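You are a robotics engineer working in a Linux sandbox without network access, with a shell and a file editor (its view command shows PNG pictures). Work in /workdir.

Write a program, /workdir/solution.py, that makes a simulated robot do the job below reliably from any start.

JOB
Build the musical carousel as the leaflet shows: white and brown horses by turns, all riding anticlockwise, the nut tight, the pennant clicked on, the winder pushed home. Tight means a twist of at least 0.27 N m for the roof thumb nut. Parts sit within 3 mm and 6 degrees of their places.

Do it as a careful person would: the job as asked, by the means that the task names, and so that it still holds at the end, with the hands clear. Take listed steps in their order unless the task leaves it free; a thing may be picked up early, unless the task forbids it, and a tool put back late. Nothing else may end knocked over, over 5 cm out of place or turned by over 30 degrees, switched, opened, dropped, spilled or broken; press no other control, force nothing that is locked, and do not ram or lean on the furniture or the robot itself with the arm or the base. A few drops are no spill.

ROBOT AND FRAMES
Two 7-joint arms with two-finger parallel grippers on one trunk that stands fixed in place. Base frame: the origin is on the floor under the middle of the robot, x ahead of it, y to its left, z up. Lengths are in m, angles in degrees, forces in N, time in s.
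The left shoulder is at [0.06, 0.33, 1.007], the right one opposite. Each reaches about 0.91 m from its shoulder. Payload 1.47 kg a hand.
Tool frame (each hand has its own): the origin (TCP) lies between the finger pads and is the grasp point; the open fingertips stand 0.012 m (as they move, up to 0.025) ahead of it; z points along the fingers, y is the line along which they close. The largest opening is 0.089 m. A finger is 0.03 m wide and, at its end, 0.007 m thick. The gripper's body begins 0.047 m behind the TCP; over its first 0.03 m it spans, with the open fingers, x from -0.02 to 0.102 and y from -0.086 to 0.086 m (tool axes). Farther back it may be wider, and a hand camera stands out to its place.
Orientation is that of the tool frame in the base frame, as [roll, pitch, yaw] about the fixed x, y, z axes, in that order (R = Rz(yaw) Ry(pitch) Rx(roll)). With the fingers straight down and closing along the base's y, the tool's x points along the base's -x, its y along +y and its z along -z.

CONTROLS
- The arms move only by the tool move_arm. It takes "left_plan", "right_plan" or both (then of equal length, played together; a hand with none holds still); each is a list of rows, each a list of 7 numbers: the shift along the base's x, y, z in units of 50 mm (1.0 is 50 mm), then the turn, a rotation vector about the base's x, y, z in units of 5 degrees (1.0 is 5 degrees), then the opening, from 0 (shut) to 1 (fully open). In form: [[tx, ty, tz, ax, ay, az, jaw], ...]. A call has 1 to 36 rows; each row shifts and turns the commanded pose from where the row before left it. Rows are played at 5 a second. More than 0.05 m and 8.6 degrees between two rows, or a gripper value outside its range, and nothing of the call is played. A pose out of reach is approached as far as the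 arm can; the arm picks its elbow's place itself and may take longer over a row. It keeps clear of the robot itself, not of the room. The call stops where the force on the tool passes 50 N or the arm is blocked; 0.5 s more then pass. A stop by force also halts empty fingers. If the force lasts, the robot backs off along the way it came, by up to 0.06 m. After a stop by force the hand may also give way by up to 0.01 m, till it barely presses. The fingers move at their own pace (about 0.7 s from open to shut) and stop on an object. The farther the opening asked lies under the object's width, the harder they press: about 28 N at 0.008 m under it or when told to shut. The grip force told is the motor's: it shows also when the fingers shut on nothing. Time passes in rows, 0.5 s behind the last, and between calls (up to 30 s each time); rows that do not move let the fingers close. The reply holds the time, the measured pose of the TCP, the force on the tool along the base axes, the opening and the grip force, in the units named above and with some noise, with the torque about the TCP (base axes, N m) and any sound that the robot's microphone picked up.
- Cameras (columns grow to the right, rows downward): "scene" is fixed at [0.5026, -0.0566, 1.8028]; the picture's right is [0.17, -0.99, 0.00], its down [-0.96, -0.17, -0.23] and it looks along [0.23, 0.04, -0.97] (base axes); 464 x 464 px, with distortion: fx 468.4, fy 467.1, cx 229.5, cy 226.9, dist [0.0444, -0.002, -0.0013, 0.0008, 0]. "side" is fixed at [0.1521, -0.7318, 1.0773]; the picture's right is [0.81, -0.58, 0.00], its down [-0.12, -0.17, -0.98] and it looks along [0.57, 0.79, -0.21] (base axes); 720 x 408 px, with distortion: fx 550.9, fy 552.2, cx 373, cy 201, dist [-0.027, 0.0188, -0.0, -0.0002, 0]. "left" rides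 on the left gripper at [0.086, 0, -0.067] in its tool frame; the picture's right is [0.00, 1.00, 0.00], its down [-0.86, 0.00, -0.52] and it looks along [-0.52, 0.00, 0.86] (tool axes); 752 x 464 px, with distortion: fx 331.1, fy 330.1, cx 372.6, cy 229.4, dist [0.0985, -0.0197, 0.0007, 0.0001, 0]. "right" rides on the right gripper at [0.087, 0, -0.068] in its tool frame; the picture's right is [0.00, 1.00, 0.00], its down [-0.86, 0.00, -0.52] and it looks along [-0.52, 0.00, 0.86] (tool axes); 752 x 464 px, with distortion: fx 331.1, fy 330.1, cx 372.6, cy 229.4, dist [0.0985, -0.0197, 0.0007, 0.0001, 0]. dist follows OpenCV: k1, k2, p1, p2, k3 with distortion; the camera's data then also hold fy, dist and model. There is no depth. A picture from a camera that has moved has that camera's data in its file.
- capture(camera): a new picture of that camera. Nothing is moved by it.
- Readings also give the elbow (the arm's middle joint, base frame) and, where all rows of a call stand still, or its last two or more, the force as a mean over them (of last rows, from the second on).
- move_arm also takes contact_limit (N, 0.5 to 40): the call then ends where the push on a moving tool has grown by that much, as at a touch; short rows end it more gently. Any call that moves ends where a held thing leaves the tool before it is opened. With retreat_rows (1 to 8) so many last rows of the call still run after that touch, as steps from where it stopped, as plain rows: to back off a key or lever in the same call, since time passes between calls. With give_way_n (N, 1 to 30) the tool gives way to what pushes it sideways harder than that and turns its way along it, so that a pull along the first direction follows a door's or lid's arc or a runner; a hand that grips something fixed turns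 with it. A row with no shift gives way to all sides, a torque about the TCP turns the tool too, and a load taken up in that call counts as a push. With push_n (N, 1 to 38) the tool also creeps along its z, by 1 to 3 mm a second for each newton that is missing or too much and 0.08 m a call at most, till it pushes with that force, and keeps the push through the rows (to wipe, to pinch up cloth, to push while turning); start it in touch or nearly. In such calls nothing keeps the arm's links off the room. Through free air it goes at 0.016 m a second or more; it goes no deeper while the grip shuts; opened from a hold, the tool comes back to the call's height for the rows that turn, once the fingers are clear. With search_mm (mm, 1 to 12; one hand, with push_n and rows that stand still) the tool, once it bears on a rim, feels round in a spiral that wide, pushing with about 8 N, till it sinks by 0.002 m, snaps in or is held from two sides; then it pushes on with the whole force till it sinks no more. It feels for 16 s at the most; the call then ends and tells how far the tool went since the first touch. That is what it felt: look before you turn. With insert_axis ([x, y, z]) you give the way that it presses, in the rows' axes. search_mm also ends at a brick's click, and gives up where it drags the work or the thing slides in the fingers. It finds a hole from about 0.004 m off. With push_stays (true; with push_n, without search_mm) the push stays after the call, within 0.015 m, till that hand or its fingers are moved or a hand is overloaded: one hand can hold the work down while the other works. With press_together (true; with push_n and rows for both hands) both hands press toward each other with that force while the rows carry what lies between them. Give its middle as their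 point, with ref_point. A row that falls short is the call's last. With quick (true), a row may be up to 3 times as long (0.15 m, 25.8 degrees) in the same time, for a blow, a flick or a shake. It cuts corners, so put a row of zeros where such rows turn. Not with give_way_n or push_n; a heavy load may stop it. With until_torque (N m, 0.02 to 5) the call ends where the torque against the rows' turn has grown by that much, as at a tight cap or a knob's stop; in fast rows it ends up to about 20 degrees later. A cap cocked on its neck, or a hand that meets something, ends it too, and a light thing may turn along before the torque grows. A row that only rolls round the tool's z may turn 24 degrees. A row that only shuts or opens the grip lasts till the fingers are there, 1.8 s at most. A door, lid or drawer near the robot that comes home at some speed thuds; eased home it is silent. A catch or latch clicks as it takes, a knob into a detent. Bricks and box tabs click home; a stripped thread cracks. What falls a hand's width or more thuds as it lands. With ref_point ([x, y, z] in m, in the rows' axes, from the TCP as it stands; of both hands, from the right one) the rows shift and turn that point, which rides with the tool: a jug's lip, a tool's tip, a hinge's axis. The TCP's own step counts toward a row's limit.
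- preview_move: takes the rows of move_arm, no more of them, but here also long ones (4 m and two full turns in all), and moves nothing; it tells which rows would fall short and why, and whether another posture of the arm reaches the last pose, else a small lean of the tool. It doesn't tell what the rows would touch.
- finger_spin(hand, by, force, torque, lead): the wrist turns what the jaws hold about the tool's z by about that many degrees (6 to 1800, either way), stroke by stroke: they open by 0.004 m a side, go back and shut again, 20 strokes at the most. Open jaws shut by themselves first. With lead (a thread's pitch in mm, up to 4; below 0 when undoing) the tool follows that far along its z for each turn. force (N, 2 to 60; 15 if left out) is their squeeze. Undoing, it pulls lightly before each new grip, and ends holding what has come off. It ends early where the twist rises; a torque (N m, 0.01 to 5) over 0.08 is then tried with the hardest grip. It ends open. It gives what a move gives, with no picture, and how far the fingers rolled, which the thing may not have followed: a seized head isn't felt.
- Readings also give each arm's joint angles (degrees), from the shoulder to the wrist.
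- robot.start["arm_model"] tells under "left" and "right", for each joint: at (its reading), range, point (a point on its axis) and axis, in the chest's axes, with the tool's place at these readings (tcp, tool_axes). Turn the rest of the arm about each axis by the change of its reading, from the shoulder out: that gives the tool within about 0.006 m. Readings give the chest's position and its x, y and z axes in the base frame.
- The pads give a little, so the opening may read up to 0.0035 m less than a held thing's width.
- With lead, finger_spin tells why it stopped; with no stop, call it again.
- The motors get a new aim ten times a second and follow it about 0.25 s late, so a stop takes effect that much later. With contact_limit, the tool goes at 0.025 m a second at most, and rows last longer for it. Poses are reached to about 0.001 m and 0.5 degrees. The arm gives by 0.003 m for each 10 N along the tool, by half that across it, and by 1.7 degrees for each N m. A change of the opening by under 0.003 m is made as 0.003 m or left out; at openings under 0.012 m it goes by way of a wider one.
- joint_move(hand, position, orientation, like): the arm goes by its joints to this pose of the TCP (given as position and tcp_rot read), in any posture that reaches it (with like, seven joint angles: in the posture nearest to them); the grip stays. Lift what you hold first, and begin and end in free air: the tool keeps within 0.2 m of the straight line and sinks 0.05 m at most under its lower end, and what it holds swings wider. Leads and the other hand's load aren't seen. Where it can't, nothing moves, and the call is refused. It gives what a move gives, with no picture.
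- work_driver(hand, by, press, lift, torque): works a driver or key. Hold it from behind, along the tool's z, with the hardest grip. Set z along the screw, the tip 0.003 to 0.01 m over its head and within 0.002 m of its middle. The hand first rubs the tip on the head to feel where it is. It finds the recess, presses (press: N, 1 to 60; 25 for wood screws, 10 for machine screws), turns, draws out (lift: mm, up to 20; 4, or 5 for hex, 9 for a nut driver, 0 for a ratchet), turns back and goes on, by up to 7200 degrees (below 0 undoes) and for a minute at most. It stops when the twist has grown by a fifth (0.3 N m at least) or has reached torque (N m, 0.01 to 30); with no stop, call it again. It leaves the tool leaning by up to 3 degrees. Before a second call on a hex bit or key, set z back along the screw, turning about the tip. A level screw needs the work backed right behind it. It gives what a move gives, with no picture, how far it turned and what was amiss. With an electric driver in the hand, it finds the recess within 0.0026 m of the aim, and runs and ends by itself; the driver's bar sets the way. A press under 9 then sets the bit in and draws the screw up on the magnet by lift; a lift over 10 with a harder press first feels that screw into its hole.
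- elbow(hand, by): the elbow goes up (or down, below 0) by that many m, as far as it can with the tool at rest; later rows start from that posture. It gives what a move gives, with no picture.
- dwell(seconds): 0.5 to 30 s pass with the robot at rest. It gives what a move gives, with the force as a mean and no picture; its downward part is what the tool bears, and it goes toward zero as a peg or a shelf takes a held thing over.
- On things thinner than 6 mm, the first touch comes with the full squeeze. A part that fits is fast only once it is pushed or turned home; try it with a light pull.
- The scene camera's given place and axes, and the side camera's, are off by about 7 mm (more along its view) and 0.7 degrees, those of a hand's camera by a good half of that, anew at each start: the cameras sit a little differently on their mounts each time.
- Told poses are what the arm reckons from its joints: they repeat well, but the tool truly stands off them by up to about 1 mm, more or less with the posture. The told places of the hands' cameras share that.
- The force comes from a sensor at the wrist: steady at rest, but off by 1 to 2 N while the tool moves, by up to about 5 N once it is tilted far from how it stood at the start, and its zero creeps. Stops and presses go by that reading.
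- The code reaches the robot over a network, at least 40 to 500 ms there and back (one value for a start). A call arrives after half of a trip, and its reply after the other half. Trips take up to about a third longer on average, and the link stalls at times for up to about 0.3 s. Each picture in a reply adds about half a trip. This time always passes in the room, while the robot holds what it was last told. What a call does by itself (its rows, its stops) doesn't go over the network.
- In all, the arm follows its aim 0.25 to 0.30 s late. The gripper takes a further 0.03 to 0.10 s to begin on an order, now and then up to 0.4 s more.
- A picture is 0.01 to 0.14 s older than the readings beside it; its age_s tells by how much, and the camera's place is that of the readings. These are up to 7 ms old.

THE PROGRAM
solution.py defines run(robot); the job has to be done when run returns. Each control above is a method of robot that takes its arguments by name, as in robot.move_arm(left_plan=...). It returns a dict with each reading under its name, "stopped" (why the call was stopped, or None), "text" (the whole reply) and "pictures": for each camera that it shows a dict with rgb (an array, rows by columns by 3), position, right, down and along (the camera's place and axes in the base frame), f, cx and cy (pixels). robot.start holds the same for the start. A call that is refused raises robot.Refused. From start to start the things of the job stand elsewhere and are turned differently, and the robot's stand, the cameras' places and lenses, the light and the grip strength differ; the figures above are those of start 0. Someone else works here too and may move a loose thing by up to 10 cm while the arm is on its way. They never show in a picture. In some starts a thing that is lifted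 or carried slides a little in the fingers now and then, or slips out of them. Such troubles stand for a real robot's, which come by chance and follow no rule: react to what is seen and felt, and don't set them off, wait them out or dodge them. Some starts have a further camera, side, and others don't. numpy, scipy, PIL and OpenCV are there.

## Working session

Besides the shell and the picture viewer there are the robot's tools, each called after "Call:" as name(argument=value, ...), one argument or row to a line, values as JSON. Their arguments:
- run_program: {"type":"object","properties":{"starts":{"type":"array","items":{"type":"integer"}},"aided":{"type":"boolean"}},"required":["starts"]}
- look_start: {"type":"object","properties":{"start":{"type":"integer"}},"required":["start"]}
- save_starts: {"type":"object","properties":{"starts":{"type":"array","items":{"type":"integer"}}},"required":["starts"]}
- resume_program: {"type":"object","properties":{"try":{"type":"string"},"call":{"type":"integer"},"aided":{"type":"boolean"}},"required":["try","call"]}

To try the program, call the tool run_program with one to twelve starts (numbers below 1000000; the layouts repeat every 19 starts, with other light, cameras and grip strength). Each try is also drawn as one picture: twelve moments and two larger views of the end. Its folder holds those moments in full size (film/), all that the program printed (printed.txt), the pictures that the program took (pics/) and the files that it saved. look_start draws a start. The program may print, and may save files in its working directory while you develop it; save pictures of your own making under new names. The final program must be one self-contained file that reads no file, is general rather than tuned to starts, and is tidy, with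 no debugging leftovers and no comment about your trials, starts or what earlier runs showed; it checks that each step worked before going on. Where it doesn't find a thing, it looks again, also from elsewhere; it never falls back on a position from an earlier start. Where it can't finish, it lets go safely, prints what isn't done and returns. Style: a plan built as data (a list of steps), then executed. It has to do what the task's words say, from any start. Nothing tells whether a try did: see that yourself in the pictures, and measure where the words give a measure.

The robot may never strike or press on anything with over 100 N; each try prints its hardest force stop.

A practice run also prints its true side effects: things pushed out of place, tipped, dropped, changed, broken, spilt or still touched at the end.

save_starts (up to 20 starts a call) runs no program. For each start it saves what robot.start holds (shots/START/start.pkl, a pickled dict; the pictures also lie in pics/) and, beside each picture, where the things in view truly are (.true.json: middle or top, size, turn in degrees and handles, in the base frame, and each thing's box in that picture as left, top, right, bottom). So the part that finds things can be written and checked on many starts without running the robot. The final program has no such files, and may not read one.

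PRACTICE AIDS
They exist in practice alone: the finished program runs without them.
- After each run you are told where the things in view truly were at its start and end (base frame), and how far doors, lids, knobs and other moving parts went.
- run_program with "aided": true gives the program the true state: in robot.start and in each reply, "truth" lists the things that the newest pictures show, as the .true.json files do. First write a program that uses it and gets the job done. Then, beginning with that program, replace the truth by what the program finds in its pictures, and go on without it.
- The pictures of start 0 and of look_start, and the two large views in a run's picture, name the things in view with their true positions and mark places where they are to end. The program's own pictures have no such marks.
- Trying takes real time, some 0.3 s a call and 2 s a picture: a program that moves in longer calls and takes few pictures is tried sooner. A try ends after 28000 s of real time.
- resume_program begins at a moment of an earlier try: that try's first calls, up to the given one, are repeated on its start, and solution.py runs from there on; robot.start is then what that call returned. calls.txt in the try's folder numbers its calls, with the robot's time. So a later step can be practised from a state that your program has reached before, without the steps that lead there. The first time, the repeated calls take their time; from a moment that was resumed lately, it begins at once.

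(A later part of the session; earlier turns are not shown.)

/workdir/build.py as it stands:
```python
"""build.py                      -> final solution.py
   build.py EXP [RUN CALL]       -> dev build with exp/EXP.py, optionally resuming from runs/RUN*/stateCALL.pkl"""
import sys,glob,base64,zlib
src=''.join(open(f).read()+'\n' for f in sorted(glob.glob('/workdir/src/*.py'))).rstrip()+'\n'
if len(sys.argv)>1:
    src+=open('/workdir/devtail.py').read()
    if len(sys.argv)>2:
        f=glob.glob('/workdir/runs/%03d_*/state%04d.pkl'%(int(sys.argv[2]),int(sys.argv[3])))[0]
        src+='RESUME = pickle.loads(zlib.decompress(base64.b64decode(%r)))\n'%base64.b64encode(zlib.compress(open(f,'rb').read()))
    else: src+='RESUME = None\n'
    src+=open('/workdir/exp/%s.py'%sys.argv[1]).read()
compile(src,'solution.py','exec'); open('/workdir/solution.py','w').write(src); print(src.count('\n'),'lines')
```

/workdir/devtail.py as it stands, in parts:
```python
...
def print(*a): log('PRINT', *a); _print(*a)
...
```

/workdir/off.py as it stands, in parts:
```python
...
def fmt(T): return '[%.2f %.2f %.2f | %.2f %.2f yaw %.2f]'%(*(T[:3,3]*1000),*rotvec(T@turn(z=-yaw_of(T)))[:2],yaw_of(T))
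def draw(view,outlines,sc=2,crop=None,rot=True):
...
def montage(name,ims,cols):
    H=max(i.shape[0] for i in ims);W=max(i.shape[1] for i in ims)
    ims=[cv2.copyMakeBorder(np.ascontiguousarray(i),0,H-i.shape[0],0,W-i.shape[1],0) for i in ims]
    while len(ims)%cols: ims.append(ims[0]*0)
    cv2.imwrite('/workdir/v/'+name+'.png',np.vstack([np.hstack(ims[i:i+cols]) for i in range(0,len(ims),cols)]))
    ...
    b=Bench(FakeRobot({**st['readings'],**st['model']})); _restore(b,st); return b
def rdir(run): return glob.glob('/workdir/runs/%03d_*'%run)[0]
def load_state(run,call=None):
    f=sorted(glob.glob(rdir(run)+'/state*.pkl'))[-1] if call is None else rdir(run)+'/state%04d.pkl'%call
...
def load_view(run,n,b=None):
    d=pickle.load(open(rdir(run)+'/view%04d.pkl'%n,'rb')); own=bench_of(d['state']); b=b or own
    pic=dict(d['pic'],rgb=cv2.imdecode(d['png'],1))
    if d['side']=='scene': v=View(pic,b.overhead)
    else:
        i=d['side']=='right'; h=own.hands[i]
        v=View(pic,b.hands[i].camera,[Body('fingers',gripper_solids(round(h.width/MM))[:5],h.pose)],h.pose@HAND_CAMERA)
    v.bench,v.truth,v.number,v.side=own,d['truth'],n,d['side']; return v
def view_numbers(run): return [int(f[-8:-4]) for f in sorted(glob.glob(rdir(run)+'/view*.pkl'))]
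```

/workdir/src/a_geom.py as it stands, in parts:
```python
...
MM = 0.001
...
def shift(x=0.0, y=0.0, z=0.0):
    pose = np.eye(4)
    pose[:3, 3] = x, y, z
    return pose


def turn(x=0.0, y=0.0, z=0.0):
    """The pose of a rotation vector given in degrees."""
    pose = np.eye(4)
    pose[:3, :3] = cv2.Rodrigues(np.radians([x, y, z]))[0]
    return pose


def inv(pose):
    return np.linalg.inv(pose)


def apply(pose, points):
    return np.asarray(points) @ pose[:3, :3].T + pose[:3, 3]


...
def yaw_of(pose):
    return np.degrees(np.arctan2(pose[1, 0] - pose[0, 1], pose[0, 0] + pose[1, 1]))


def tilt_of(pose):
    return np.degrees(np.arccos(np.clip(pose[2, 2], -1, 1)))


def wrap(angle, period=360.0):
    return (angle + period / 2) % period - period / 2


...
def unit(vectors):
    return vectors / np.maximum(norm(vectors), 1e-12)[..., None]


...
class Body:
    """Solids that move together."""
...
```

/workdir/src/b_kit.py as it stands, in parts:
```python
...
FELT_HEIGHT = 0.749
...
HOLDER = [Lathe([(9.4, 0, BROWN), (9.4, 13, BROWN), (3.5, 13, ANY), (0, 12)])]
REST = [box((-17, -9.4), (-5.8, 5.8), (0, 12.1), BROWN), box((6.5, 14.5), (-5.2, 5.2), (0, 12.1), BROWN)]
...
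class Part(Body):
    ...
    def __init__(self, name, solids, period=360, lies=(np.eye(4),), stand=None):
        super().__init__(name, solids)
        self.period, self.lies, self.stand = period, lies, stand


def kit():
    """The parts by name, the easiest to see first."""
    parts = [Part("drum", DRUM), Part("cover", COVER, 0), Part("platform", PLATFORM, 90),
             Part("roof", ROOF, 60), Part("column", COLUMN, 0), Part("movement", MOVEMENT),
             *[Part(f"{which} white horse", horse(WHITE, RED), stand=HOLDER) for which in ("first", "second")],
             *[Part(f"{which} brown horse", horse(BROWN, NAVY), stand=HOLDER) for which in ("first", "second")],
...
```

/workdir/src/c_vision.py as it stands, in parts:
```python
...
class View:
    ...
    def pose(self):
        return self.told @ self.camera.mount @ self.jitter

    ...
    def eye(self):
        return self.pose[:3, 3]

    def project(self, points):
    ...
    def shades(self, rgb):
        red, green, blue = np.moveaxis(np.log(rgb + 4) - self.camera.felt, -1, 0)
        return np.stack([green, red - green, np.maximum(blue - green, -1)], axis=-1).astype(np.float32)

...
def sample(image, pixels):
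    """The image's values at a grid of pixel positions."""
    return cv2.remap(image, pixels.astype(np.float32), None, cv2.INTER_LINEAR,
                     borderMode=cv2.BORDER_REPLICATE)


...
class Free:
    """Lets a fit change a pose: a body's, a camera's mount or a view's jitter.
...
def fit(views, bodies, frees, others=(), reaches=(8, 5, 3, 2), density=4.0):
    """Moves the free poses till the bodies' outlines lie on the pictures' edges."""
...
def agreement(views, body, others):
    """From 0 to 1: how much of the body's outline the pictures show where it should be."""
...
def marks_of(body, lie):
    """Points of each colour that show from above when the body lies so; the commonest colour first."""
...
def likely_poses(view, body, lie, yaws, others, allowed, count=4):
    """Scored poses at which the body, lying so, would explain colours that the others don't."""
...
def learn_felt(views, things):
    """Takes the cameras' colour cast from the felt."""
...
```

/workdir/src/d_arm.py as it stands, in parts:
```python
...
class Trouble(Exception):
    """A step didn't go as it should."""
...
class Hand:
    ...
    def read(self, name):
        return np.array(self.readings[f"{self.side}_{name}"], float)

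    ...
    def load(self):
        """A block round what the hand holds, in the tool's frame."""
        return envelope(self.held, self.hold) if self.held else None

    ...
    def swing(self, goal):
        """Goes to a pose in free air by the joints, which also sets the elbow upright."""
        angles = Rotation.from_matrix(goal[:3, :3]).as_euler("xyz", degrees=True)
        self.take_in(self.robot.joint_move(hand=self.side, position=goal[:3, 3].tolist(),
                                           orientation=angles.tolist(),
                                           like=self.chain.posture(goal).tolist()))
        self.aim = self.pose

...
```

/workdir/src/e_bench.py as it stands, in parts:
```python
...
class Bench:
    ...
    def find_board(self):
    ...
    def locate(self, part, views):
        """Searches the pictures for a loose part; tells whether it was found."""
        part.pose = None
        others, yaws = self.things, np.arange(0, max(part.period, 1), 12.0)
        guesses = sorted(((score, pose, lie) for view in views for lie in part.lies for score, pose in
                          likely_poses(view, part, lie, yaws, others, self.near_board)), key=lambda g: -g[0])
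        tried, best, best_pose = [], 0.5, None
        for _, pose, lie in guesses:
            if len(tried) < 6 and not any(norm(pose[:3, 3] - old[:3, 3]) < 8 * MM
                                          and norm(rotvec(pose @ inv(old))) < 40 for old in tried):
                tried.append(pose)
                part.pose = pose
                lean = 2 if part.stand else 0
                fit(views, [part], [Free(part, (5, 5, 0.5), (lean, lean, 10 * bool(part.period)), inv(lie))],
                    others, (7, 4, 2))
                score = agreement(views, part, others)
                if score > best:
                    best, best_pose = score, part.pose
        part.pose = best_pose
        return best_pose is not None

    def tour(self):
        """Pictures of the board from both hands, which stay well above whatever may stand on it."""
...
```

Call:
run_program(
  starts=[0,3,8,11,15,18],
  aided=true,
)

```text
start 0: the program ran to its end; ended at 70 s after 25 calls; force stops 0; side effects: none; picture: runs/006_start0/film.png
truly, at the start (base frame, m): carousel drum middle [0.704, -0.012, 0.854], turned -91.0 degrees; music movement middle [0.582, 0.157, 0.762], turned -91.0 degrees; drum cover middle [0.779, 0.268, 0.756], turned -91.0 degrees; carousel platform middle [0.62, 0.274, 0.758], turned -91.0 degrees; white carousel horse middle [0.573, -0.146, 0.797], turned -91.0 degrees; brown carousel horse middle [0.572, -0.236, 0.797], turned -91.0 degrees; white carousel horse middle [0.57, -0.326, 0.797], turned -91.0 degrees; brown carousel horse middle [0.637, -0.192, 0.797], turned -91.0 degrees; mirror column middle [0.634, -0.295, 0.792], turned -91.0 degrees; carousel roof middle [0.759, -0.287, 0.769], turned -91.0 degrees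; carousel winder middle [0.657, 0.155, 0.764], turned -91.0 degrees; roof thumb nut middle [0.576, 0.082, 0.761], turned -91.0 degrees; carousel pennant middle [0.573, -0.055, 0.768], turned -91.0 degrees; carousel project board middle [0.704, -0.011, 0.751], turned -91.0 degrees
truly, at the end (base frame, m): carousel drum middle [0.704, -0.012, 0.854], turned -91.0 degrees; music movement middle [0.582, 0.157, 0.762], turned -91.0 degrees; drum cover middle [0.779, 0.268, 0.756], turned -91.0 degrees; carousel platform middle [0.62, 0.274, 0.758], turned -91.0 degrees; white carousel horse middle [0.573, -0.146, 0.797], turned -91.0 degrees; brown carousel horse middle [0.572, -0.236, 0.797], turned -91.0 degrees; white carousel horse middle [0.57, -0.326, 0.797], turned -91.0 degrees; brown carousel horse middle [0.637, -0.192, 0.797], turned -91.0 degrees; mirror column middle [0.634, -0.295, 0.792], turned -91.0 degrees; carousel roof middle [0.759, -0.287, 0.769], turned -91.0 degrees; carousel winder middle [0.657, 0.155, 0.764], turned -91.0 degrees; roof thumb nut middle [0.576, 0.082, 0.761], turned -91.0 degrees; carousel pennant middle [0.573, -0.055, 0.768], turned -91.0 degrees
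10 views

start 3: the program ran to its end; ended at 76 s after 25 calls; force stops 0; side effects: none; picture: runs/006_start3/film.png
truly, at the start (base frame, m): carousel drum middle [0.71, -0.002, 0.854], turned -90.0 degrees; music movement middle [0.585, 0.165, 0.762], turned -90.0 degrees; drum cover middle [0.78, 0.28, 0.756], turned -90.0 degrees; carousel platform middle [0.62, 0.283, 0.758], turned -90.0 degrees; white carousel horse middle [0.581, -0.137, 0.797], turned -90.0 degrees; brown carousel horse middle [0.581, -0.227, 0.797], turned -90.0 degrees; white carousel horse middle [0.581, -0.317, 0.797], turned -90.0 degrees; brown carousel horse middle [0.646, -0.182, 0.797], turned -90.0 degrees; mirror column middle [0.645, -0.285, 0.792], turned -90.0 degrees; carousel roof middle [0.77, -0.275, 0.769], turned -90.0 degrees; carousel winder middle [0.66, 0.164, 0.764], turned -90.0 degrees; roof thumb nut middle [0.58, 0.09, 0.761], turned -90.0 degrees; carousel pennant middle [0.58, -0.047, 0.768], turned -90.0 degrees; carousel project board middle [0.71, 0.0, 0.751], turned -90.0 degrees
truly, at the end (base frame, m): carousel drum middle [0.71, -0.002, 0.854], turned -90.0 degrees; music movement middle [0.585, 0.165, 0.762], turned -90.0 degrees; drum cover middle [0.78, 0.28, 0.756], turned -90.0 degrees; carousel platform middle [0.62, 0.283, 0.758], turned -90.0 degrees; white carousel horse middle [0.581, -0.137, 0.797], turned -90.0 degrees; brown carousel horse middle [0.581, -0.227, 0.797], turned -90.0 degrees; white carousel horse middle [0.581, -0.317, 0.797], turned -90.0 degrees; brown carousel horse middle [0.646, -0.182, 0.797], turned -90.0 degrees; mirror column middle [0.645, -0.285, 0.792], turned -90.0 degrees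; carousel roof middle [0.77, -0.275, 0.769], turned -90.0 degrees; carousel winder middle [0.66, 0.164, 0.764], turned -90.0 degrees; roof thumb nut middle [0.58, 0.09, 0.761], turned -90.0 degrees; carousel pennant middle [0.58, -0.047, 0.768], turned -90.0 degrees
10 views

start 8: the program ran to its end; ended at 82 s after 25 calls; force stops 0; side effects: none; picture: runs/006_start8/film.png
truly, at the start (base frame, m): carousel drum middle [0.712, -0.008, 0.854], turned -90.0 degrees; music movement middle [0.587, 0.158, 0.762], turned -90.0 degrees; drum cover middle [0.781, 0.274, 0.756], turned -90.0 degrees; carousel platform middle [0.621, 0.276, 0.758], turned -90.0 degrees; white carousel horse middle [0.584, -0.144, 0.797], turned -90.0 degrees; brown carousel horse middle [0.584, -0.234, 0.797], turned -90.0 degrees; white carousel horse middle [0.584, -0.324, 0.797], turned -90.0 degrees; brown carousel horse middle [0.649, -0.189, 0.797], turned -90.0 degrees; mirror column middle [0.648, -0.292, 0.792], turned -90.0 degrees; carousel roof middle [0.773, -0.281, 0.769], turned -90.0 degrees; carousel winder middle [0.662, 0.158, 0.764], turned -90.0 degrees; roof thumb nut middle [0.582, 0.083, 0.761], turned -90.0 degrees; carousel pennant middle [0.582, -0.053, 0.768], turned -90.0 degrees
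truly, at the end (base frame, m): carousel drum middle [0.712, -0.008, 0.854], turned -90.0 degrees; music movement middle [0.587, 0.158, 0.762], turned -90.0 degrees; drum cover middle [0.781, 0.274, 0.756], turned -90.0 degrees; carousel platform middle [0.621, 0.276, 0.758], turned -90.0 degrees; white carousel horse middle [0.584, -0.144, 0.797], turned -90.0 degrees; brown carousel horse middle [0.584, -0.234, 0.797], turned -90.0 degrees; white carousel horse middle [0.584, -0.324, 0.797], turned -90.0 degrees; brown carousel horse middle [0.649, -0.189, 0.797], turned -90.0 degrees; mirror column middle [0.648, -0.292, 0.792], turned -90.0 degrees; carousel roof middle [0.773, -0.281, 0.769], turned -90.0 degrees; carousel winder middle [0.662, 0.158, 0.764], turned -90.0 degrees; roof thumb nut middle [0.582, 0.083, 0.761], turned -90.0 degrees; carousel pennant middle [0.582, -0.053, 0.768], turned -90.0 degrees
10 views

start 11: the program ran to its end; ended at 71 s after 25 calls; force stops 0; side effects: none; picture: runs/006_start11/film.png
truly, at the start (base frame, m): carousel drum middle [0.71, -0.002, 0.854], turned -90.0 degrees; music movement middle [0.585, 0.165, 0.762], turned -90.0 degrees; drum cover middle [0.78, 0.28, 0.756], turned -90.0 degrees; carousel platform middle [0.62, 0.283, 0.758], turned -90.0 degrees; white carousel horse middle [0.581, -0.137, 0.797], turned -90.0 degrees; brown carousel horse middle [0.581, -0.227, 0.797], turned -90.0 degrees; white carousel horse middle [0.581, -0.317, 0.797], turned -90.0 degrees; brown carousel horse middle [0.646, -0.182, 0.797], turned -90.0 degrees; mirror column middle [0.645, -0.285, 0.792], turned -90.0 degrees; carousel roof middle [0.77, -0.275, 0.769], turned -90.0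 degrees; carousel winder middle [0.66, 0.164, 0.764], turned -90.0 degrees; roof thumb nut middle [0.58, 0.09, 0.761], turned -90.0 degrees; carousel pennant middle [0.58, -0.047, 0.768], turned -90.0 degrees; carousel project board middle [0.71, 0.0, 0.751], turned -90.0 degrees
truly, at the end (base frame, m): carousel drum middle [0.71, -0.002, 0.854], turned -90.0 degrees; music movement middle [0.585, 0.165, 0.762], turned -90.0 degrees; drum cover middle [0.78, 0.28, 0.756], turned -90.0 degrees; carousel platform middle [0.62, 0.283, 0.758], turned -90.0 degrees; white carousel horse middle [0.581, -0.137, 0.797], turned -90.0 degrees; brown carousel horse middle [0.581, -0.227, 0.797], turned -90.0 degrees; white carousel horse middle [0.581, -0.317, 0.797], turned -90.0 degrees; brown carousel horse middle [0.646, -0.182, 0.797], turned -90.0 degrees; mirror column middle [0.645, -0.285, 0.792], turned -90.0 degrees; carousel roof middle [0.77, -0.275, 0.769], turned -90.0 degrees; carousel winder middle [0.66, 0.164, 0.764], turned -90.0 degrees; roof thumb nut middle [0.58, 0.09, 0.761], turned -90.0 degrees; carousel pennant middle [0.58, -0.047, 0.768], turned -90.0 degrees
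10 views

start 15: the program ran to its end; ended at 69 s after 25 calls; force stops 0; side effects: none; picture: runs/006_start15/film.png
truly, at the start (base frame, m): carousel drum middle [0.705, -0.013, 0.854], turned -92.0 degrees; music movement middle [0.585, 0.157, 0.762], turned -92.0 degrees; drum cover middle [0.783, 0.266, 0.756], turned -92.0 degrees; carousel platform middle [0.624, 0.274, 0.758], turned -92.0 degrees; white carousel horse middle [0.572, -0.145, 0.797], turned -92.0 degrees; brown carousel horse middle [0.57, -0.235, 0.797], turned -92.0 degrees; white carousel horse middle [0.567, -0.325, 0.797], turned -92.0 degrees; brown carousel horse middle [0.636, -0.192, 0.797], turned -92.0 degrees; mirror column middle [0.631, -0.294, 0.792], turned -92.0 degrees; carousel roof middle [0.757, -0.288, 0.769], turned -92.0 degrees; carousel winder middle [0.66, 0.154, 0.764], turned -92.0 degrees; roof thumb nut middle [0.578, 0.082, 0.761], turned -92.0 degrees; carousel pennant middle [0.574, -0.054, 0.768], turned -92.0 degrees
truly, at the end (base frame, m): carousel drum middle [0.705, -0.013, 0.854], turned -92.0 degrees; music movement middle [0.585, 0.157, 0.762], turned -92.0 degrees; drum cover middle [0.783, 0.266, 0.756], turned -92.0 degrees; carousel platform middle [0.624, 0.274, 0.758], turned -92.0 degrees; white carousel horse middle [0.572, -0.145, 0.797], turned -92.0 degrees; brown carousel horse middle [0.57, -0.235, 0.797], turned -92.0 degrees; white carousel horse middle [0.567, -0.325, 0.797], turned -92.0 degrees; brown carousel horse middle [0.636, -0.192, 0.797], turned -92.0 degrees; mirror column middle [0.631, -0.294, 0.792], turned -92.0 degrees; carousel roof middle [0.757, -0.288, 0.769], turned -92.0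 degrees; carousel winder middle [0.66, 0.154, 0.764], turned -92.0 degrees; roof thumb nut middle [0.578, 0.082, 0.761], turned -92.0 degrees; carousel pennant middle [0.574, -0.054, 0.768], turned -92.0 degrees
10 views

start 18: the program ran to its end; ended at 73 s after 25 calls; force stops 0; side effects: none; picture: runs/006_start18/film.png
truly, at the start (base frame, m): carousel drum middle [0.704, 0.007, 0.854], turned -91.0 degrees; music movement middle [0.583, 0.176, 0.762], turned -91.0 degrees; drum cover middle [0.781, 0.287, 0.756], turned -91.0 degrees; carousel platform middle [0.621, 0.294, 0.758], turned -91.0 degrees; white carousel horse middle [0.573, -0.126, 0.797], turned -91.0 degrees; brown carousel horse middle [0.571, -0.216, 0.797], turned -91.0 degrees; white carousel horse middle [0.568, -0.306, 0.797], turned -91.0 degrees; brown carousel horse middle [0.636, -0.172, 0.797], turned -91.0 degrees; mirror column middle [0.633, -0.275, 0.792], turned -91.0 degrees; carousel roof middle [0.758, -0.268, 0.769], turned -91.0 degrees; carousel winder middle [0.658, 0.174, 0.764], turned -91.0 degrees; roof thumb nut middle [0.576, 0.102, 0.761], turned -91.0 degrees; carousel pennant middle [0.573, -0.035, 0.768], turned -91.0 degrees; carousel project board middle [0.704, 0.009, 0.751], turned -91.0 degrees
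truly, at the end (base frame, m): carousel drum middle [0.704, 0.007, 0.854], turned -91.0 degrees; music movement middle [0.583, 0.176, 0.762], turned -91.0 degrees; drum cover middle [0.781, 0.287, 0.756], turned -91.0 degrees; carousel platform middle [0.621, 0.294, 0.758], turned -91.0 degrees; white carousel horse middle [0.573, -0.126, 0.797], turned -91.0 degrees; brown carousel horse middle [0.571, -0.216, 0.797], turned -91.0 degrees; white carousel horse middle [0.568, -0.306, 0.797], turned -91.0 degrees; brown carousel horse middle [0.636, -0.172, 0.797], turned -91.0 degrees; mirror column middle [0.633, -0.275, 0.792], turned -91.0 degrees; carousel roof middle [0.758, -0.268, 0.769], turned -91.0 degrees; carousel winder middle [0.658, 0.174, 0.764], turned -91.0 degrees; roof thumb nut middle [0.576, 0.102, 0.761], turned -91.0 degrees; carousel pennant middle [0.573, -0.035, 0.768], turned -91.0 degrees
10 views
```

```bash
cd /workdir; python - <<'E'
s=open('off.py').read()
s=s.replace("def rdir(run): return glob.glob('/workdir/runs/%03d_*'%run)[0]","def rdir(run):\n    r=str(run).split('.'); return glob.glob('/workdir/runs/%03d_'%int(r[0])+('start'+r[1] if len(r)>1 else '*'))[0]")
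open('off.py','w').write(s)
s=open('build.py').read()
s=s.replace("f=glob.glob('/workdir/runs/%03d_*/state%04d.pkl'%(int(sys.argv[2]),int(sys.argv[3])))[0]","r=sys.argv[2].split('.'); f=glob.glob('/workdir/runs/%03d_%s/state%04d.pkl'%(int(r[0]),'start'+r[1] if len(r)>1 else '*',int(sys.argv[3])))[0]")
open('build.py','w').write(s)
E
head -c 2500 runs/006_start11/log.txt; head -5 runs/006_start11/calls.txt | cut -c1-200; du -sh runs/006_start11; df -h /workdir | tail -1
python - <<'E'
from off import *
ims=[draw(load_view('6.11',n),[],0.62) for n in view_numbers('6.11')[1:]]
montage('a',ims,4)
E
```

```text
 #1 joint l n0 t4 p[499.7 479.7 1030.3] r[180. 0.2 60.2] F[-0.1 0.1 0. ] T[0. -0.01 0. ] w88.7 g0 q[-2 -3 -16 109 -1 73 42]
 #2 joint r n0 t9 p[500.3 -480.1 1030. ] r[-179.9 -0.1 -60.2] F[0. 0.3 0. ] T[-0.02 0. 0.01] w88.7 g0 q[-10 -3 -8 110 0 73 42]
 #3 capture scene
[707.86 -1.36 756.56 | 0.00 0.00 yaw -89.67] [709.69 2.20 749.05 | 0.00 0.00 yaw -88.70]
 #4 move_ l n28 t16 p[667.7 177.7 908.6] r[-179.9 -10.2 -90.2] F[0.2 0. 0.1] M[0.27 0.06 -0.24] T[0.01 0.04 -0.01] w88.7 g0 q[ 6 32 7 84 7 62 -82]
 #5 capture left
 #6 move_ l n14 t19 p[619.2 173.4 914.3] r[-179.8 4.7 -160.1] F[0.1 0. 0. ] M[0.09 -0.08 0. ] T[0.01 0.01 0. ] w88.7 g0 q[ 3 22 16 99 -10 56 -137]
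 #7 capture left
 #8 move_ l n36 t27 p[689.2 196.1 937.5] r[-180. -0.2 90.3] F[0. 0. 0.] M[0.01 -0.05 -0.09] T[-0.01 0.02 0. ] w88.7 g0 q[28 39 -24 70 15 74 94]
 #9 capture left
 #10 move_ l n12 t30 p[597.6 164.8 890.9] r[-179.8 24.7 124.9] F[0.2 -0.1 0. ] M[0.53 -0.17 -0.37] T[0.04 0.06 -0.01] w88.7 g0 q[34 14 -22 120 40 34 108]
 #11 capture left
 #12 move_ l n25 t36 p[653.4 185.8 959.2] r[180. -22.2 15. ] F[-0.3 -0.2 0. ] M[-0.17 -0.4 0.13] T[0.04 -0.01 0.01] w88.7 g0 q[35 16 -20 106 -10 40 38]
 #13 capture left
 #14 move_ l n14 t40 p[501.3 479.4 1029.3] r[180. 0. 60.] F[-0.3 0.1 -0.5] T[-0.01 -0.01 0.01] w88.7 g0 q[17 -3 -35 110 -2 73 43]
 #15 move_ r n28 t46 p[667.5 -182.1 909. ] r[179.9 -10. 90.3] F[0.3 -0.1 -0.2] M[0.36 -0.03 -0.46] T[0.02 0.03 0.01] w88.7 g0 q[ 0 32 13 84 3 62 -80]
 #16 capture right
 #17 move_ r n14 t50 p[619.7 -177.4 914.6] r[-179.9 5.2 160.2] F[0.1 0.1 0. ] M[-0.04 0.05 -0.06] T[-0.01 0.01 0. ] w88.7 g0 q[ -3 22 22 100 -14 56 -135]
 #18 capture right
 #19 move_ r n36 t58 p[688.6 -200.3 938.1] r[179.9 0.2 -89.9] F[-0.2 0. -0.1] M[-0.14 -0.02 -0.05] T[0. -0.03 0. ] w88.7 g0 q[22 37 -16 71 11 74 96]
 #20 capture right
 #21 move_ r n12 t61 p[596.7 -169.2 890.8] r[179.7 24.8 -124.9] F[0.1 0.1 -0.1] M[0.11 0.13 -0.21] T[-0.01 0.02 0.01] w88.7 g0 q[26 13 -14 120 37 34 109]
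 #22 capture right
 #23 move_ r n25 t67 p[652.6 -190.3 960. ] r[179.7 -21.8 -14.7] F[-0.2 0.2 0.7] M[-0.05 0.3 0.58] T[-0.03 0.02 -0.02] w88.7 g0 q[27 15 -12 106 -12 41 39]
 #24 capture right
 #25 move_ r n14 t71 p[499.2 -479.7 1030.2] r[-180.  0.2 -59.8] F[0.2 -0.1 -0.1] T[0.02 0.03 -0.01] w88.7 g0 q[ 9 -3 -27 110 -1 73 42]
PRINT 10 views
CHECKPOINT 25 tour cpu 2
1 4.5 s joint_move
2 8.8 s joint_move
3 8.9 s capture
4 15.7 s move_arm
5 15.8 s capture
16M	runs/006_start11
/dev/vda        252G  1.7G   80G   3% /
```

View /workdir/v/a.png

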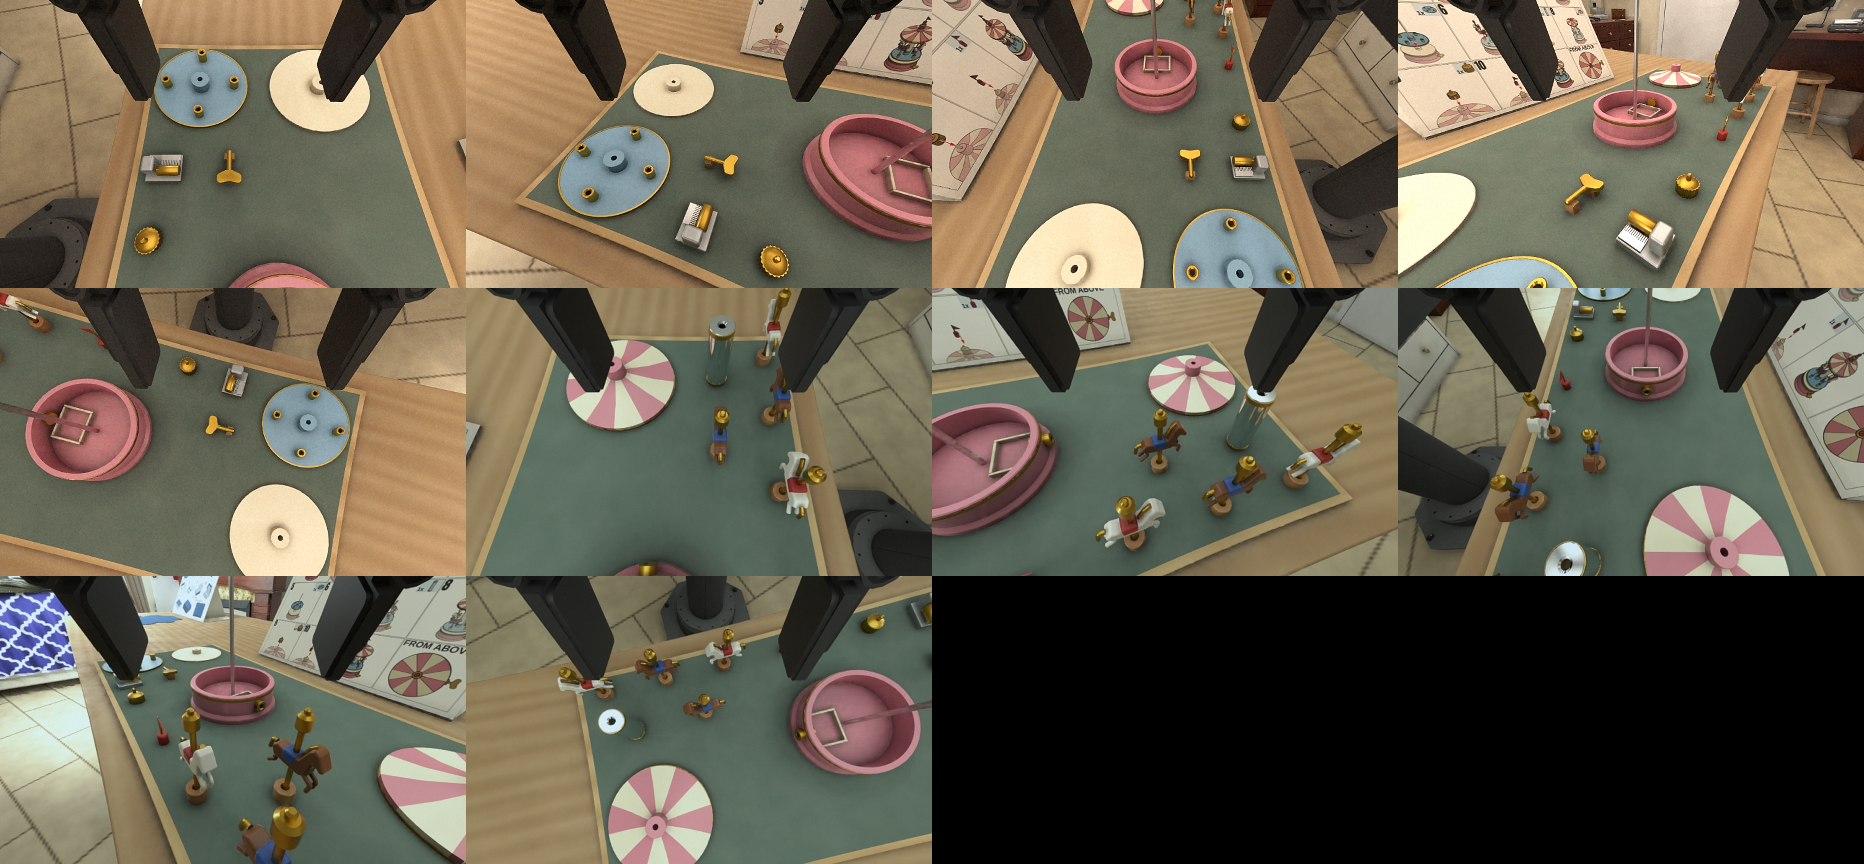

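```bash
cd /workdir; cat >> src/e_bench.py <<'E'

    def calibrate(self, views, reaches):
        """Fits the cameras' mounts together with all that has been found."""
        found = [part for part in self.parts.values() if part.pose is not None]
        frees = [Free(hand.camera, 6, 0.6) for hand in self.hands] + [Free(self.overhead, 20, 1.5)]
        frees += [Free(self.board, (6, 6, 1), (0, 0, 1))] + [part.standing_free() for part in found]
        fit(views, [self.board, *found], frees, self.stands, reaches, density=7)
        learn_felt(views, self.things)

    def survey(self):
        for hand in self.hands:
            hand.swing(hand.rest)
        overview, views = self.find_board(), self.tour()
        learn_felt(views, self.things)
        drum = self.parts["drum"]
        rough = drum.pose[:3, 3]
        nearest_first = sorted(views, key=lambda view: -unit(rough - view.eye) @ view.pose[:3, 2])
        if not any(self.locate(drum, [view]) for view in nearest_first):
            raise Trouble("the hands' cameras don't show the drum")
        correction = shift(*(drum.pose[:3, 3] - rough)[:2], FELT_HEIGHT - self.board.pose[2, 3])
        self.board.pose = correction @ self.board.pose
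        if overview.camera is self.overhead:
            self.overhead.mount = inv(overview.told) @ correction @ overview.told
        self.calibrate(views + [overview], (16, 11, 7, 4))
        for part in self.parts.values():
            if self.locate(part, views) and part.stand:
                place = shift(*part.pose[:2, 3], self.board.pose[2, 3]) @ turn(z=yaw_of(part.pose))
                self.stands.append(Body("stand", part.stand, place))
        self.calibrate(views + [overview], (4, 2))
E
python - <<'E'
s=open('/workdir/src/e_bench.py').read()
s=s.replace('''                part.pose = pose
                lean = 2 if part.stand else 0
                fit(views, [part], [Free(part, (5, 5, 0.5), (lean, lean, 10 * bool(part.period)), inv(lie))],
                    others, (7, 4, 2))
''','''                part.pose = pose
                fit(views, [part], [part.standing_free()], others, (8, 4, 2), density=6)
''')
s=s.replace('''        guesses = sorted(((score, pose, lie) for view in views for lie in part.lies for score, pose in
''','''        guesses = sorted((guess for view in views for lie in part.lies for guess in
''').replace("for _, pose, lie in guesses","for _, pose in guesses")
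open('/workdir/src/e_bench.py','w').write(s)
s=open('/workdir/src/b_kit.py').read()
s=s.replace('''        self.period, self.lies, self.stand = period, lies, stand
''','''        self.period, self.lies, self.stand = period, lies, stand

    def standing_free(self):
        """Its freedom in a fit while it rests on something level."""
        level = inv(self.pose) @ shift(*self.pose[:3, 3])
        lean = 2 if self.stand else 0
        return Free(self, (5, 5, 0.5), (lean, lean, 10 if self.period or tilt_of(self.pose) > 10 else 0), level)
''')
open('/workdir/src/b_kit.py','w').write(s)
E
cat > t6.py <<'E'
from off import *
for run in sys.argv[1:]:
    ns=view_numbers(run); b=load_view(run,ns[0]).bench
    vs=[load_view(run,n,b) for n in ns[:11]]
    for h in b.hands: h.swing=lambda g:None
    b.look_down=lambda: vs[0]; b.tour=lambda: vs[1:]
    t=time.time(); b.survey(); print(run,'%.1fs'%(time.time()-t),fmt(b.board.pose),*[fmt(c.mount) for c in (b.hands[0].camera,b.hands[1].camera,b.overhead)])
    for n,p in b.parts.items(): print('   %-20s'%n,None if p.pose is None else (fmt(inv(b.board.pose)@p.pose),'%.2f scene %.2f'%(agreement(vs[1:],p,b.things),agreement(vs[:1],p,b.things))))
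E
python t6.py 6.0 6.11
```

```text
6.0 41.9s [704.34 -11.13 748.37 | 0.00 0.00 yaw -90.94] [-1.36 1.70 -10.04 | -0.27 -0.24 yaw 0.08] [0.79 -0.92 -6.04 | 0.20 0.26 yaw -0.24] [-2.11 -4.71 -5.53 | -0.18 0.29 yaw -1.03]
   drum                 ('[-0.07 -0.13 0.49 | 0.00 0.00 yaw 0.00]', '0.78 scene 0.89')
   cover                ('[-280.28 70.06 0.05 | 0.00 0.00 yaw 90.94]', '0.86 scene 0.94')
   platform             ('[-283.43 -90.18 0.18 | 0.00 0.00 yaw 90.03]', '0.84 scene 0.78')
   roof                 ('[274.97 59.59 0.21 | 0.00 0.00 yaw 120.01]', '0.89 scene 0.95')
   column               None
   movement             ('[-165.06 -125.26 0.32 | 0.00 0.00 yaw 0.09]', '0.64 scene 0.89')
   first white horse    ('[315.35 -130.62 0.60 | -1.85 2.65 yaw -0.18]', '0.86 scene 0.79')
   second white horse   ('[134.62 -130.19 0.68 | -1.67 2.92 yaw 0.04]', '0.79 scene 0.87')
   first brown horse    ('[179.71 -65.13 0.73 | -1.55 2.92 yaw -0.27]', '0.75 scene 0.68')
   second brown horse   ('[224.73 -130.36 0.60 | -1.83 2.77 yaw -0.14]', '0.75 scene 0.81')
   winder               ('[-164.40 -50.08 15.17 | -1.06 -0.53 yaw -0.30]', '0.71 scene 0.78')
   nut                  ('[-89.96 -130.15 0.45 | 0.00 0.00 yaw 90.94]', '0.87 scene 0.86')
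   pennant              ('[39.91 -130.26 0.68 | 0.00 0.00 yaw 0.77]', '0.81 scene 0.60')
6.11 40.5s [710.43 0.22 747.95 | 0.00 0.00 yaw -89.91] [1.87 -2.71 -0.45 | -0.36 0.01 yaw -0.46] [-3.10 0.66 4.02 | -0.13 0.34 yaw -0.19] [1.63 1.52 9.71 | 0.04 -0.02 yaw 0.24]
   drum                 ('[0.22 -0.10 0.35 | 0.00 0.00 yaw 0.05]', '0.80 scene 0.88')
   cover                ('[-280.17 70.00 0.05 | 0.00 0.00 yaw 89.91]', '0.87 scene 0.90')
   platform             ('[-283.19 -90.26 0.60 | 0.00 0.00 yaw 89.99]', '0.86 scene 0.89')
   roof                 ('[275.23 59.92 -0.40 | 0.00 0.00 yaw 120.02]', '0.86 scene 0.92')
   column               None
   movement             ('[-164.92 -125.08 0.57 | 0.00 0.00 yaw -0.40]', '0.68 scene 0.74')
   first white horse    ('[134.73 -130.16 0.13 | -1.61 2.73 yaw 0.14]', '0.78 scene 0.80')
   second white horse   None
   first brown horse    ('[224.73 -130.60 -0.13 | -2.01 3.07 yaw -0.09]', '0.75 scene 0.67')
   second brown horse   None
   winder               ('[-164.45 -50.25 15.43 | -1.02 0.02 yaw 0.06]', '0.71 scene 0.70')
   nut                  ('[-89.77 -130.18 0.49 | 0.00 0.00 yaw 89.91]', '0.89 scene 0.81')
   pennant              ('[40.46 -130.31 0.62 | 0.00 0.00 yaw 1.97]', '0.83 scene 0.60')
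```

```bash
cd /workdir; cat > t6.py <<'E'
from off import *
import off
def surveyed(run):
    ns=view_numbers(run); b=load_view(run,ns[0]).bench
    vs=[load_view(run,n,b) for n in ns[:11]]
    for h in b.hands: h.swing=lambda g:None
    b.look_down=lambda: vs[0]; b.tour=lambda: vs[1:]
    t=time.time(); b.survey(); print(run,'%.1fs'%(time.time()-t),fmt(b.board.pose),*[fmt(c.mount) for c in (b.hands[0].camera,b.hands[1].camera)])
    pickle.dump((b.board.pose,{n:p.pose for n,p in b.parts.items()},[(s.solids is HOLDER,s.pose) for s in b.stands],[vars(c) for c in (b.hands[0].camera,b.hands[1].camera,b.overhead)]),open('v/sv%s.pkl'%run,'wb'))
    return b,vs
def cached(run):
    ns=view_numbers(run); b=load_view(run,ns[0]).bench
    vs=[load_view(run,n,b) for n in ns[:11]]
    b.board.pose,P,S,C=pickle.load(open('v/sv%s.pkl'%run,'rb'))
    for n in P: b.parts[n].pose=P[n]
    b.stands=[Body('stand',HOLDER if k else REST,p) for k,p in S]
    for c,d in zip((b.hands[0].camera,b.hands[1].camera,b.overhead),C): vars(c).update(d)
    return b,vs
if __name__=='__main__':
  for run in sys.argv[1:]:
    b,vs=surveyed(run)
    print('   ',*['%s %s;'%(n[:1]+n.split()[1][0] if 'horse' in n else n[:4],'NONE' if p.pose is None else '%.1f %.1f %.0f %.2f'%(*(inv(b.board.pose)@p.pose)[:2,3]*1000,wrap(yaw_of(inv(b.board.pose)@p.pose),p.period or 1),agreement(vs[1:],p,b.things))) for n,p in b.parts.items()])
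E
python t6.py 6.11; cat > t7.py <<'E'
from t6 import *
b,vs=cached('6.11')
for name,xy in (('column',(285,-65)),('second white horse',(315,-130)),('second brown horse',(180,-65))):
    p=b.parts[name]; print(name,np.bincount(marks_of(p,p.lies[0])[1]))
    for v in vs[1:]:
        print('  ',v.number,*['%.2f(%.0f %.0f %.0f)'%(s,*(inv(b.board.pose)@q)[:2,3]*1000,yaw_of(inv(b.board.pose)@q)) for s,q in likely_poses(v,p,p.lies[0],np.arange(0,max(p.period,1),12.),b.things,b.near_board)])
    p.pose=b.board.pose@shift(xy[0]*MM,xy[1]*MM)@(turn(-1.7,2.8) if 'horse' in name else np.eye(4)); print(agreement(vs[1:],p,b.things))
    v=vs[10]; px=v.project(apply(p.pose,[[.008,0,.086],[-.012,0,.056]])); print(v.shades(sample(v.image,px[None])))
    p.pose=None
E
python t7.py
```

```text
6.11 36.4s [710.43 0.22 747.95 | 0.00 0.00 yaw -89.91] [1.87 -2.71 -0.45 | -0.36 0.01 yaw -0.46] [-3.10 0.66 4.02 | -0.13 0.34 yaw -0.19]
    drum 0.2 -0.1 0 0.80; cove -280.2 70.0 -0 0.87; plat -283.2 -90.3 -0 0.86; roof 275.2 59.9 0 0.86; colu NONE; move -164.9 -125.1 -0 0.68; fw 134.7 -130.2 0 0.78; sw NONE; fb 224.7 -130.6 -0 0.75; sb NONE; wind -164.4 -50.2 0 0.71; nut -89.8 -130.2 -0 0.89; penn 40.5 -130.3 2 0.83;
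column [ 0  0  0  0  0  0  0  0 39]
   5 0.70(-188 57 90) 0.66(-200 67 90) 0.61(-180 19 90) 0.59(-214 73 90)
   7 1.00(-165 167 90) 1.00(-157 181 90) 1.00(-141 189 90) 1.00(-169 141 90)
   9 1.00(-119 189 90) 1.00(-77 185 90) 1.00(-157 187 90) 1.00(-127 177 90)
   11 1.00(172 23 90) 1.00(140 5 90) 1.00(152 17 90) 1.00(160 29 90)
   13 0.74(-386 -149 90) 0.72(-222 77 90) 0.70(-214 51 90) 0.70(-386 -165 90)
   16 0.94(282 -66 90) 0.49(266 -108 90) 0.47(248 -6 90) 0.46(184 57 90)
   18 1.00(-9 167 90) 1.00(-13 179 90) 1.00(3 169 90) 1.00(-3 185 90)
   20 1.00(51 189 90) 1.00(57 179 90) 1.00(67 187 90) 1.00(133 189 90)
   22 1.00(113 185 90) 1.00(123 179 90) 1.00(129 167 90) 1.00(147 173 90)
   24 0.64(300 54 90) 0.60(162 -107 90) 0.59(288 10 90) 0.49(216 79 90)
0.6308860957534129
[[[ 0.82  0.07  0.18]
  [-0.23 -0.04 -0.01]]]
second white horse [ 0  0  0  0  0  0 24 13 33]
   5 0.43(-220 85 -42) 0.40(-212 80 -54) 0.38(-234 89 -42) 0.37(-204 72 -66)
   7 0.55(-152 183 -18) 0.53(-145 186 126) 0.53(-154 177 30) 0.53(-145 122 -174)
   9 0.51(-182 178 150) 0.50(-23 186 78) 0.50(-41 188 -162) 0.49(-49 177 -138)
   11 0.66(-144 159 66) 0.65(-142 156 -126) 0.65(-143 163 138) 0.64(-141 166 -114)
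   13 0.41(-219 69 -90) 0.40(-216 55 -102) 0.39(-228 88 -66) 0.39(-223 80 -78)
   16 0.69(314 -127 6) 0.56(305 -123 -6) 0.50(309 -67 150) 0.49(300 -120 162)
   18 0.67(315 -131 -6) 0.56(137 -127 -6) 0.55(139 -133 174) 0.53(179 117 -138)
   20 0.61(144 -122 -18) 0.50(187 172 -150) 0.50(108 179 -126) 0.50(112 173 6)
   22 0.62(-15 160 -78) 0.60(-20 162 114) 0.60(-23 172 -78) 0.60(-25 168 78)
   24 0.70(318 -124 -18) 0.68(316 -120 162) 0.61(139 -121 -6) 0.55(309 -123 -6)
0.6353929703058555
[[[-0.19  0.37 -0.48]
  [ 0.51  0.14  0.05]]]
second brown horse [ 0  0  0  0  0  0 24  0  0 33 13]
   5 0.40(-189 -144 150) 0.39(-177 -146 150) 0.39(-200 -145 18) 0.39(-184 -145 18)
   7 0.40(-237 -172 174) 0.40(-257 -174 -6) 0.39(-233 -174 -6) 0.39(-209 -174 -6)
   9 0.48(69 -55 174) 0.46(79 -53 174) 0.43(30 -135 162) 0.42(10 -135 162)
   11 0.47(20 -104 -174) 0.43(126 -144 -174) 0.43(116 -144 -174) 0.42(56 -97 6)
   13 0.44(69 -121 -126) 0.42(-245 -136 150) 0.42(-213 -142 150) 0.41(-233 -138 150)
   16 0.56(177 -63 -6) 0.53(199 -131 90) 0.50(312 -123 -66) 0.49(193 -133 54)
   18 0.63(182 -74 -162) 0.62(179 -71 -6) 0.53(182 -66 -150) 0.49(184 -77 18)
   20 0.62(186 -62 -162) 0.61(230 -127 102) 0.57(228 -116 30) 0.56(233 -124 -42)
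   22 0.61(190 -70 -114) 0.60(187 -67 -6) 0.60(188 -69 126) 0.53(192 -77 18)
   24 0.63(184 -60 -18) 0.62(230 -125 -54) 0.59(228 -132 42) 0.58(184 -61 162)
0.6661460095949823
[[[-0.19  0.13 -0.03]
  [-0.29  0.48 -0.18]]]
```

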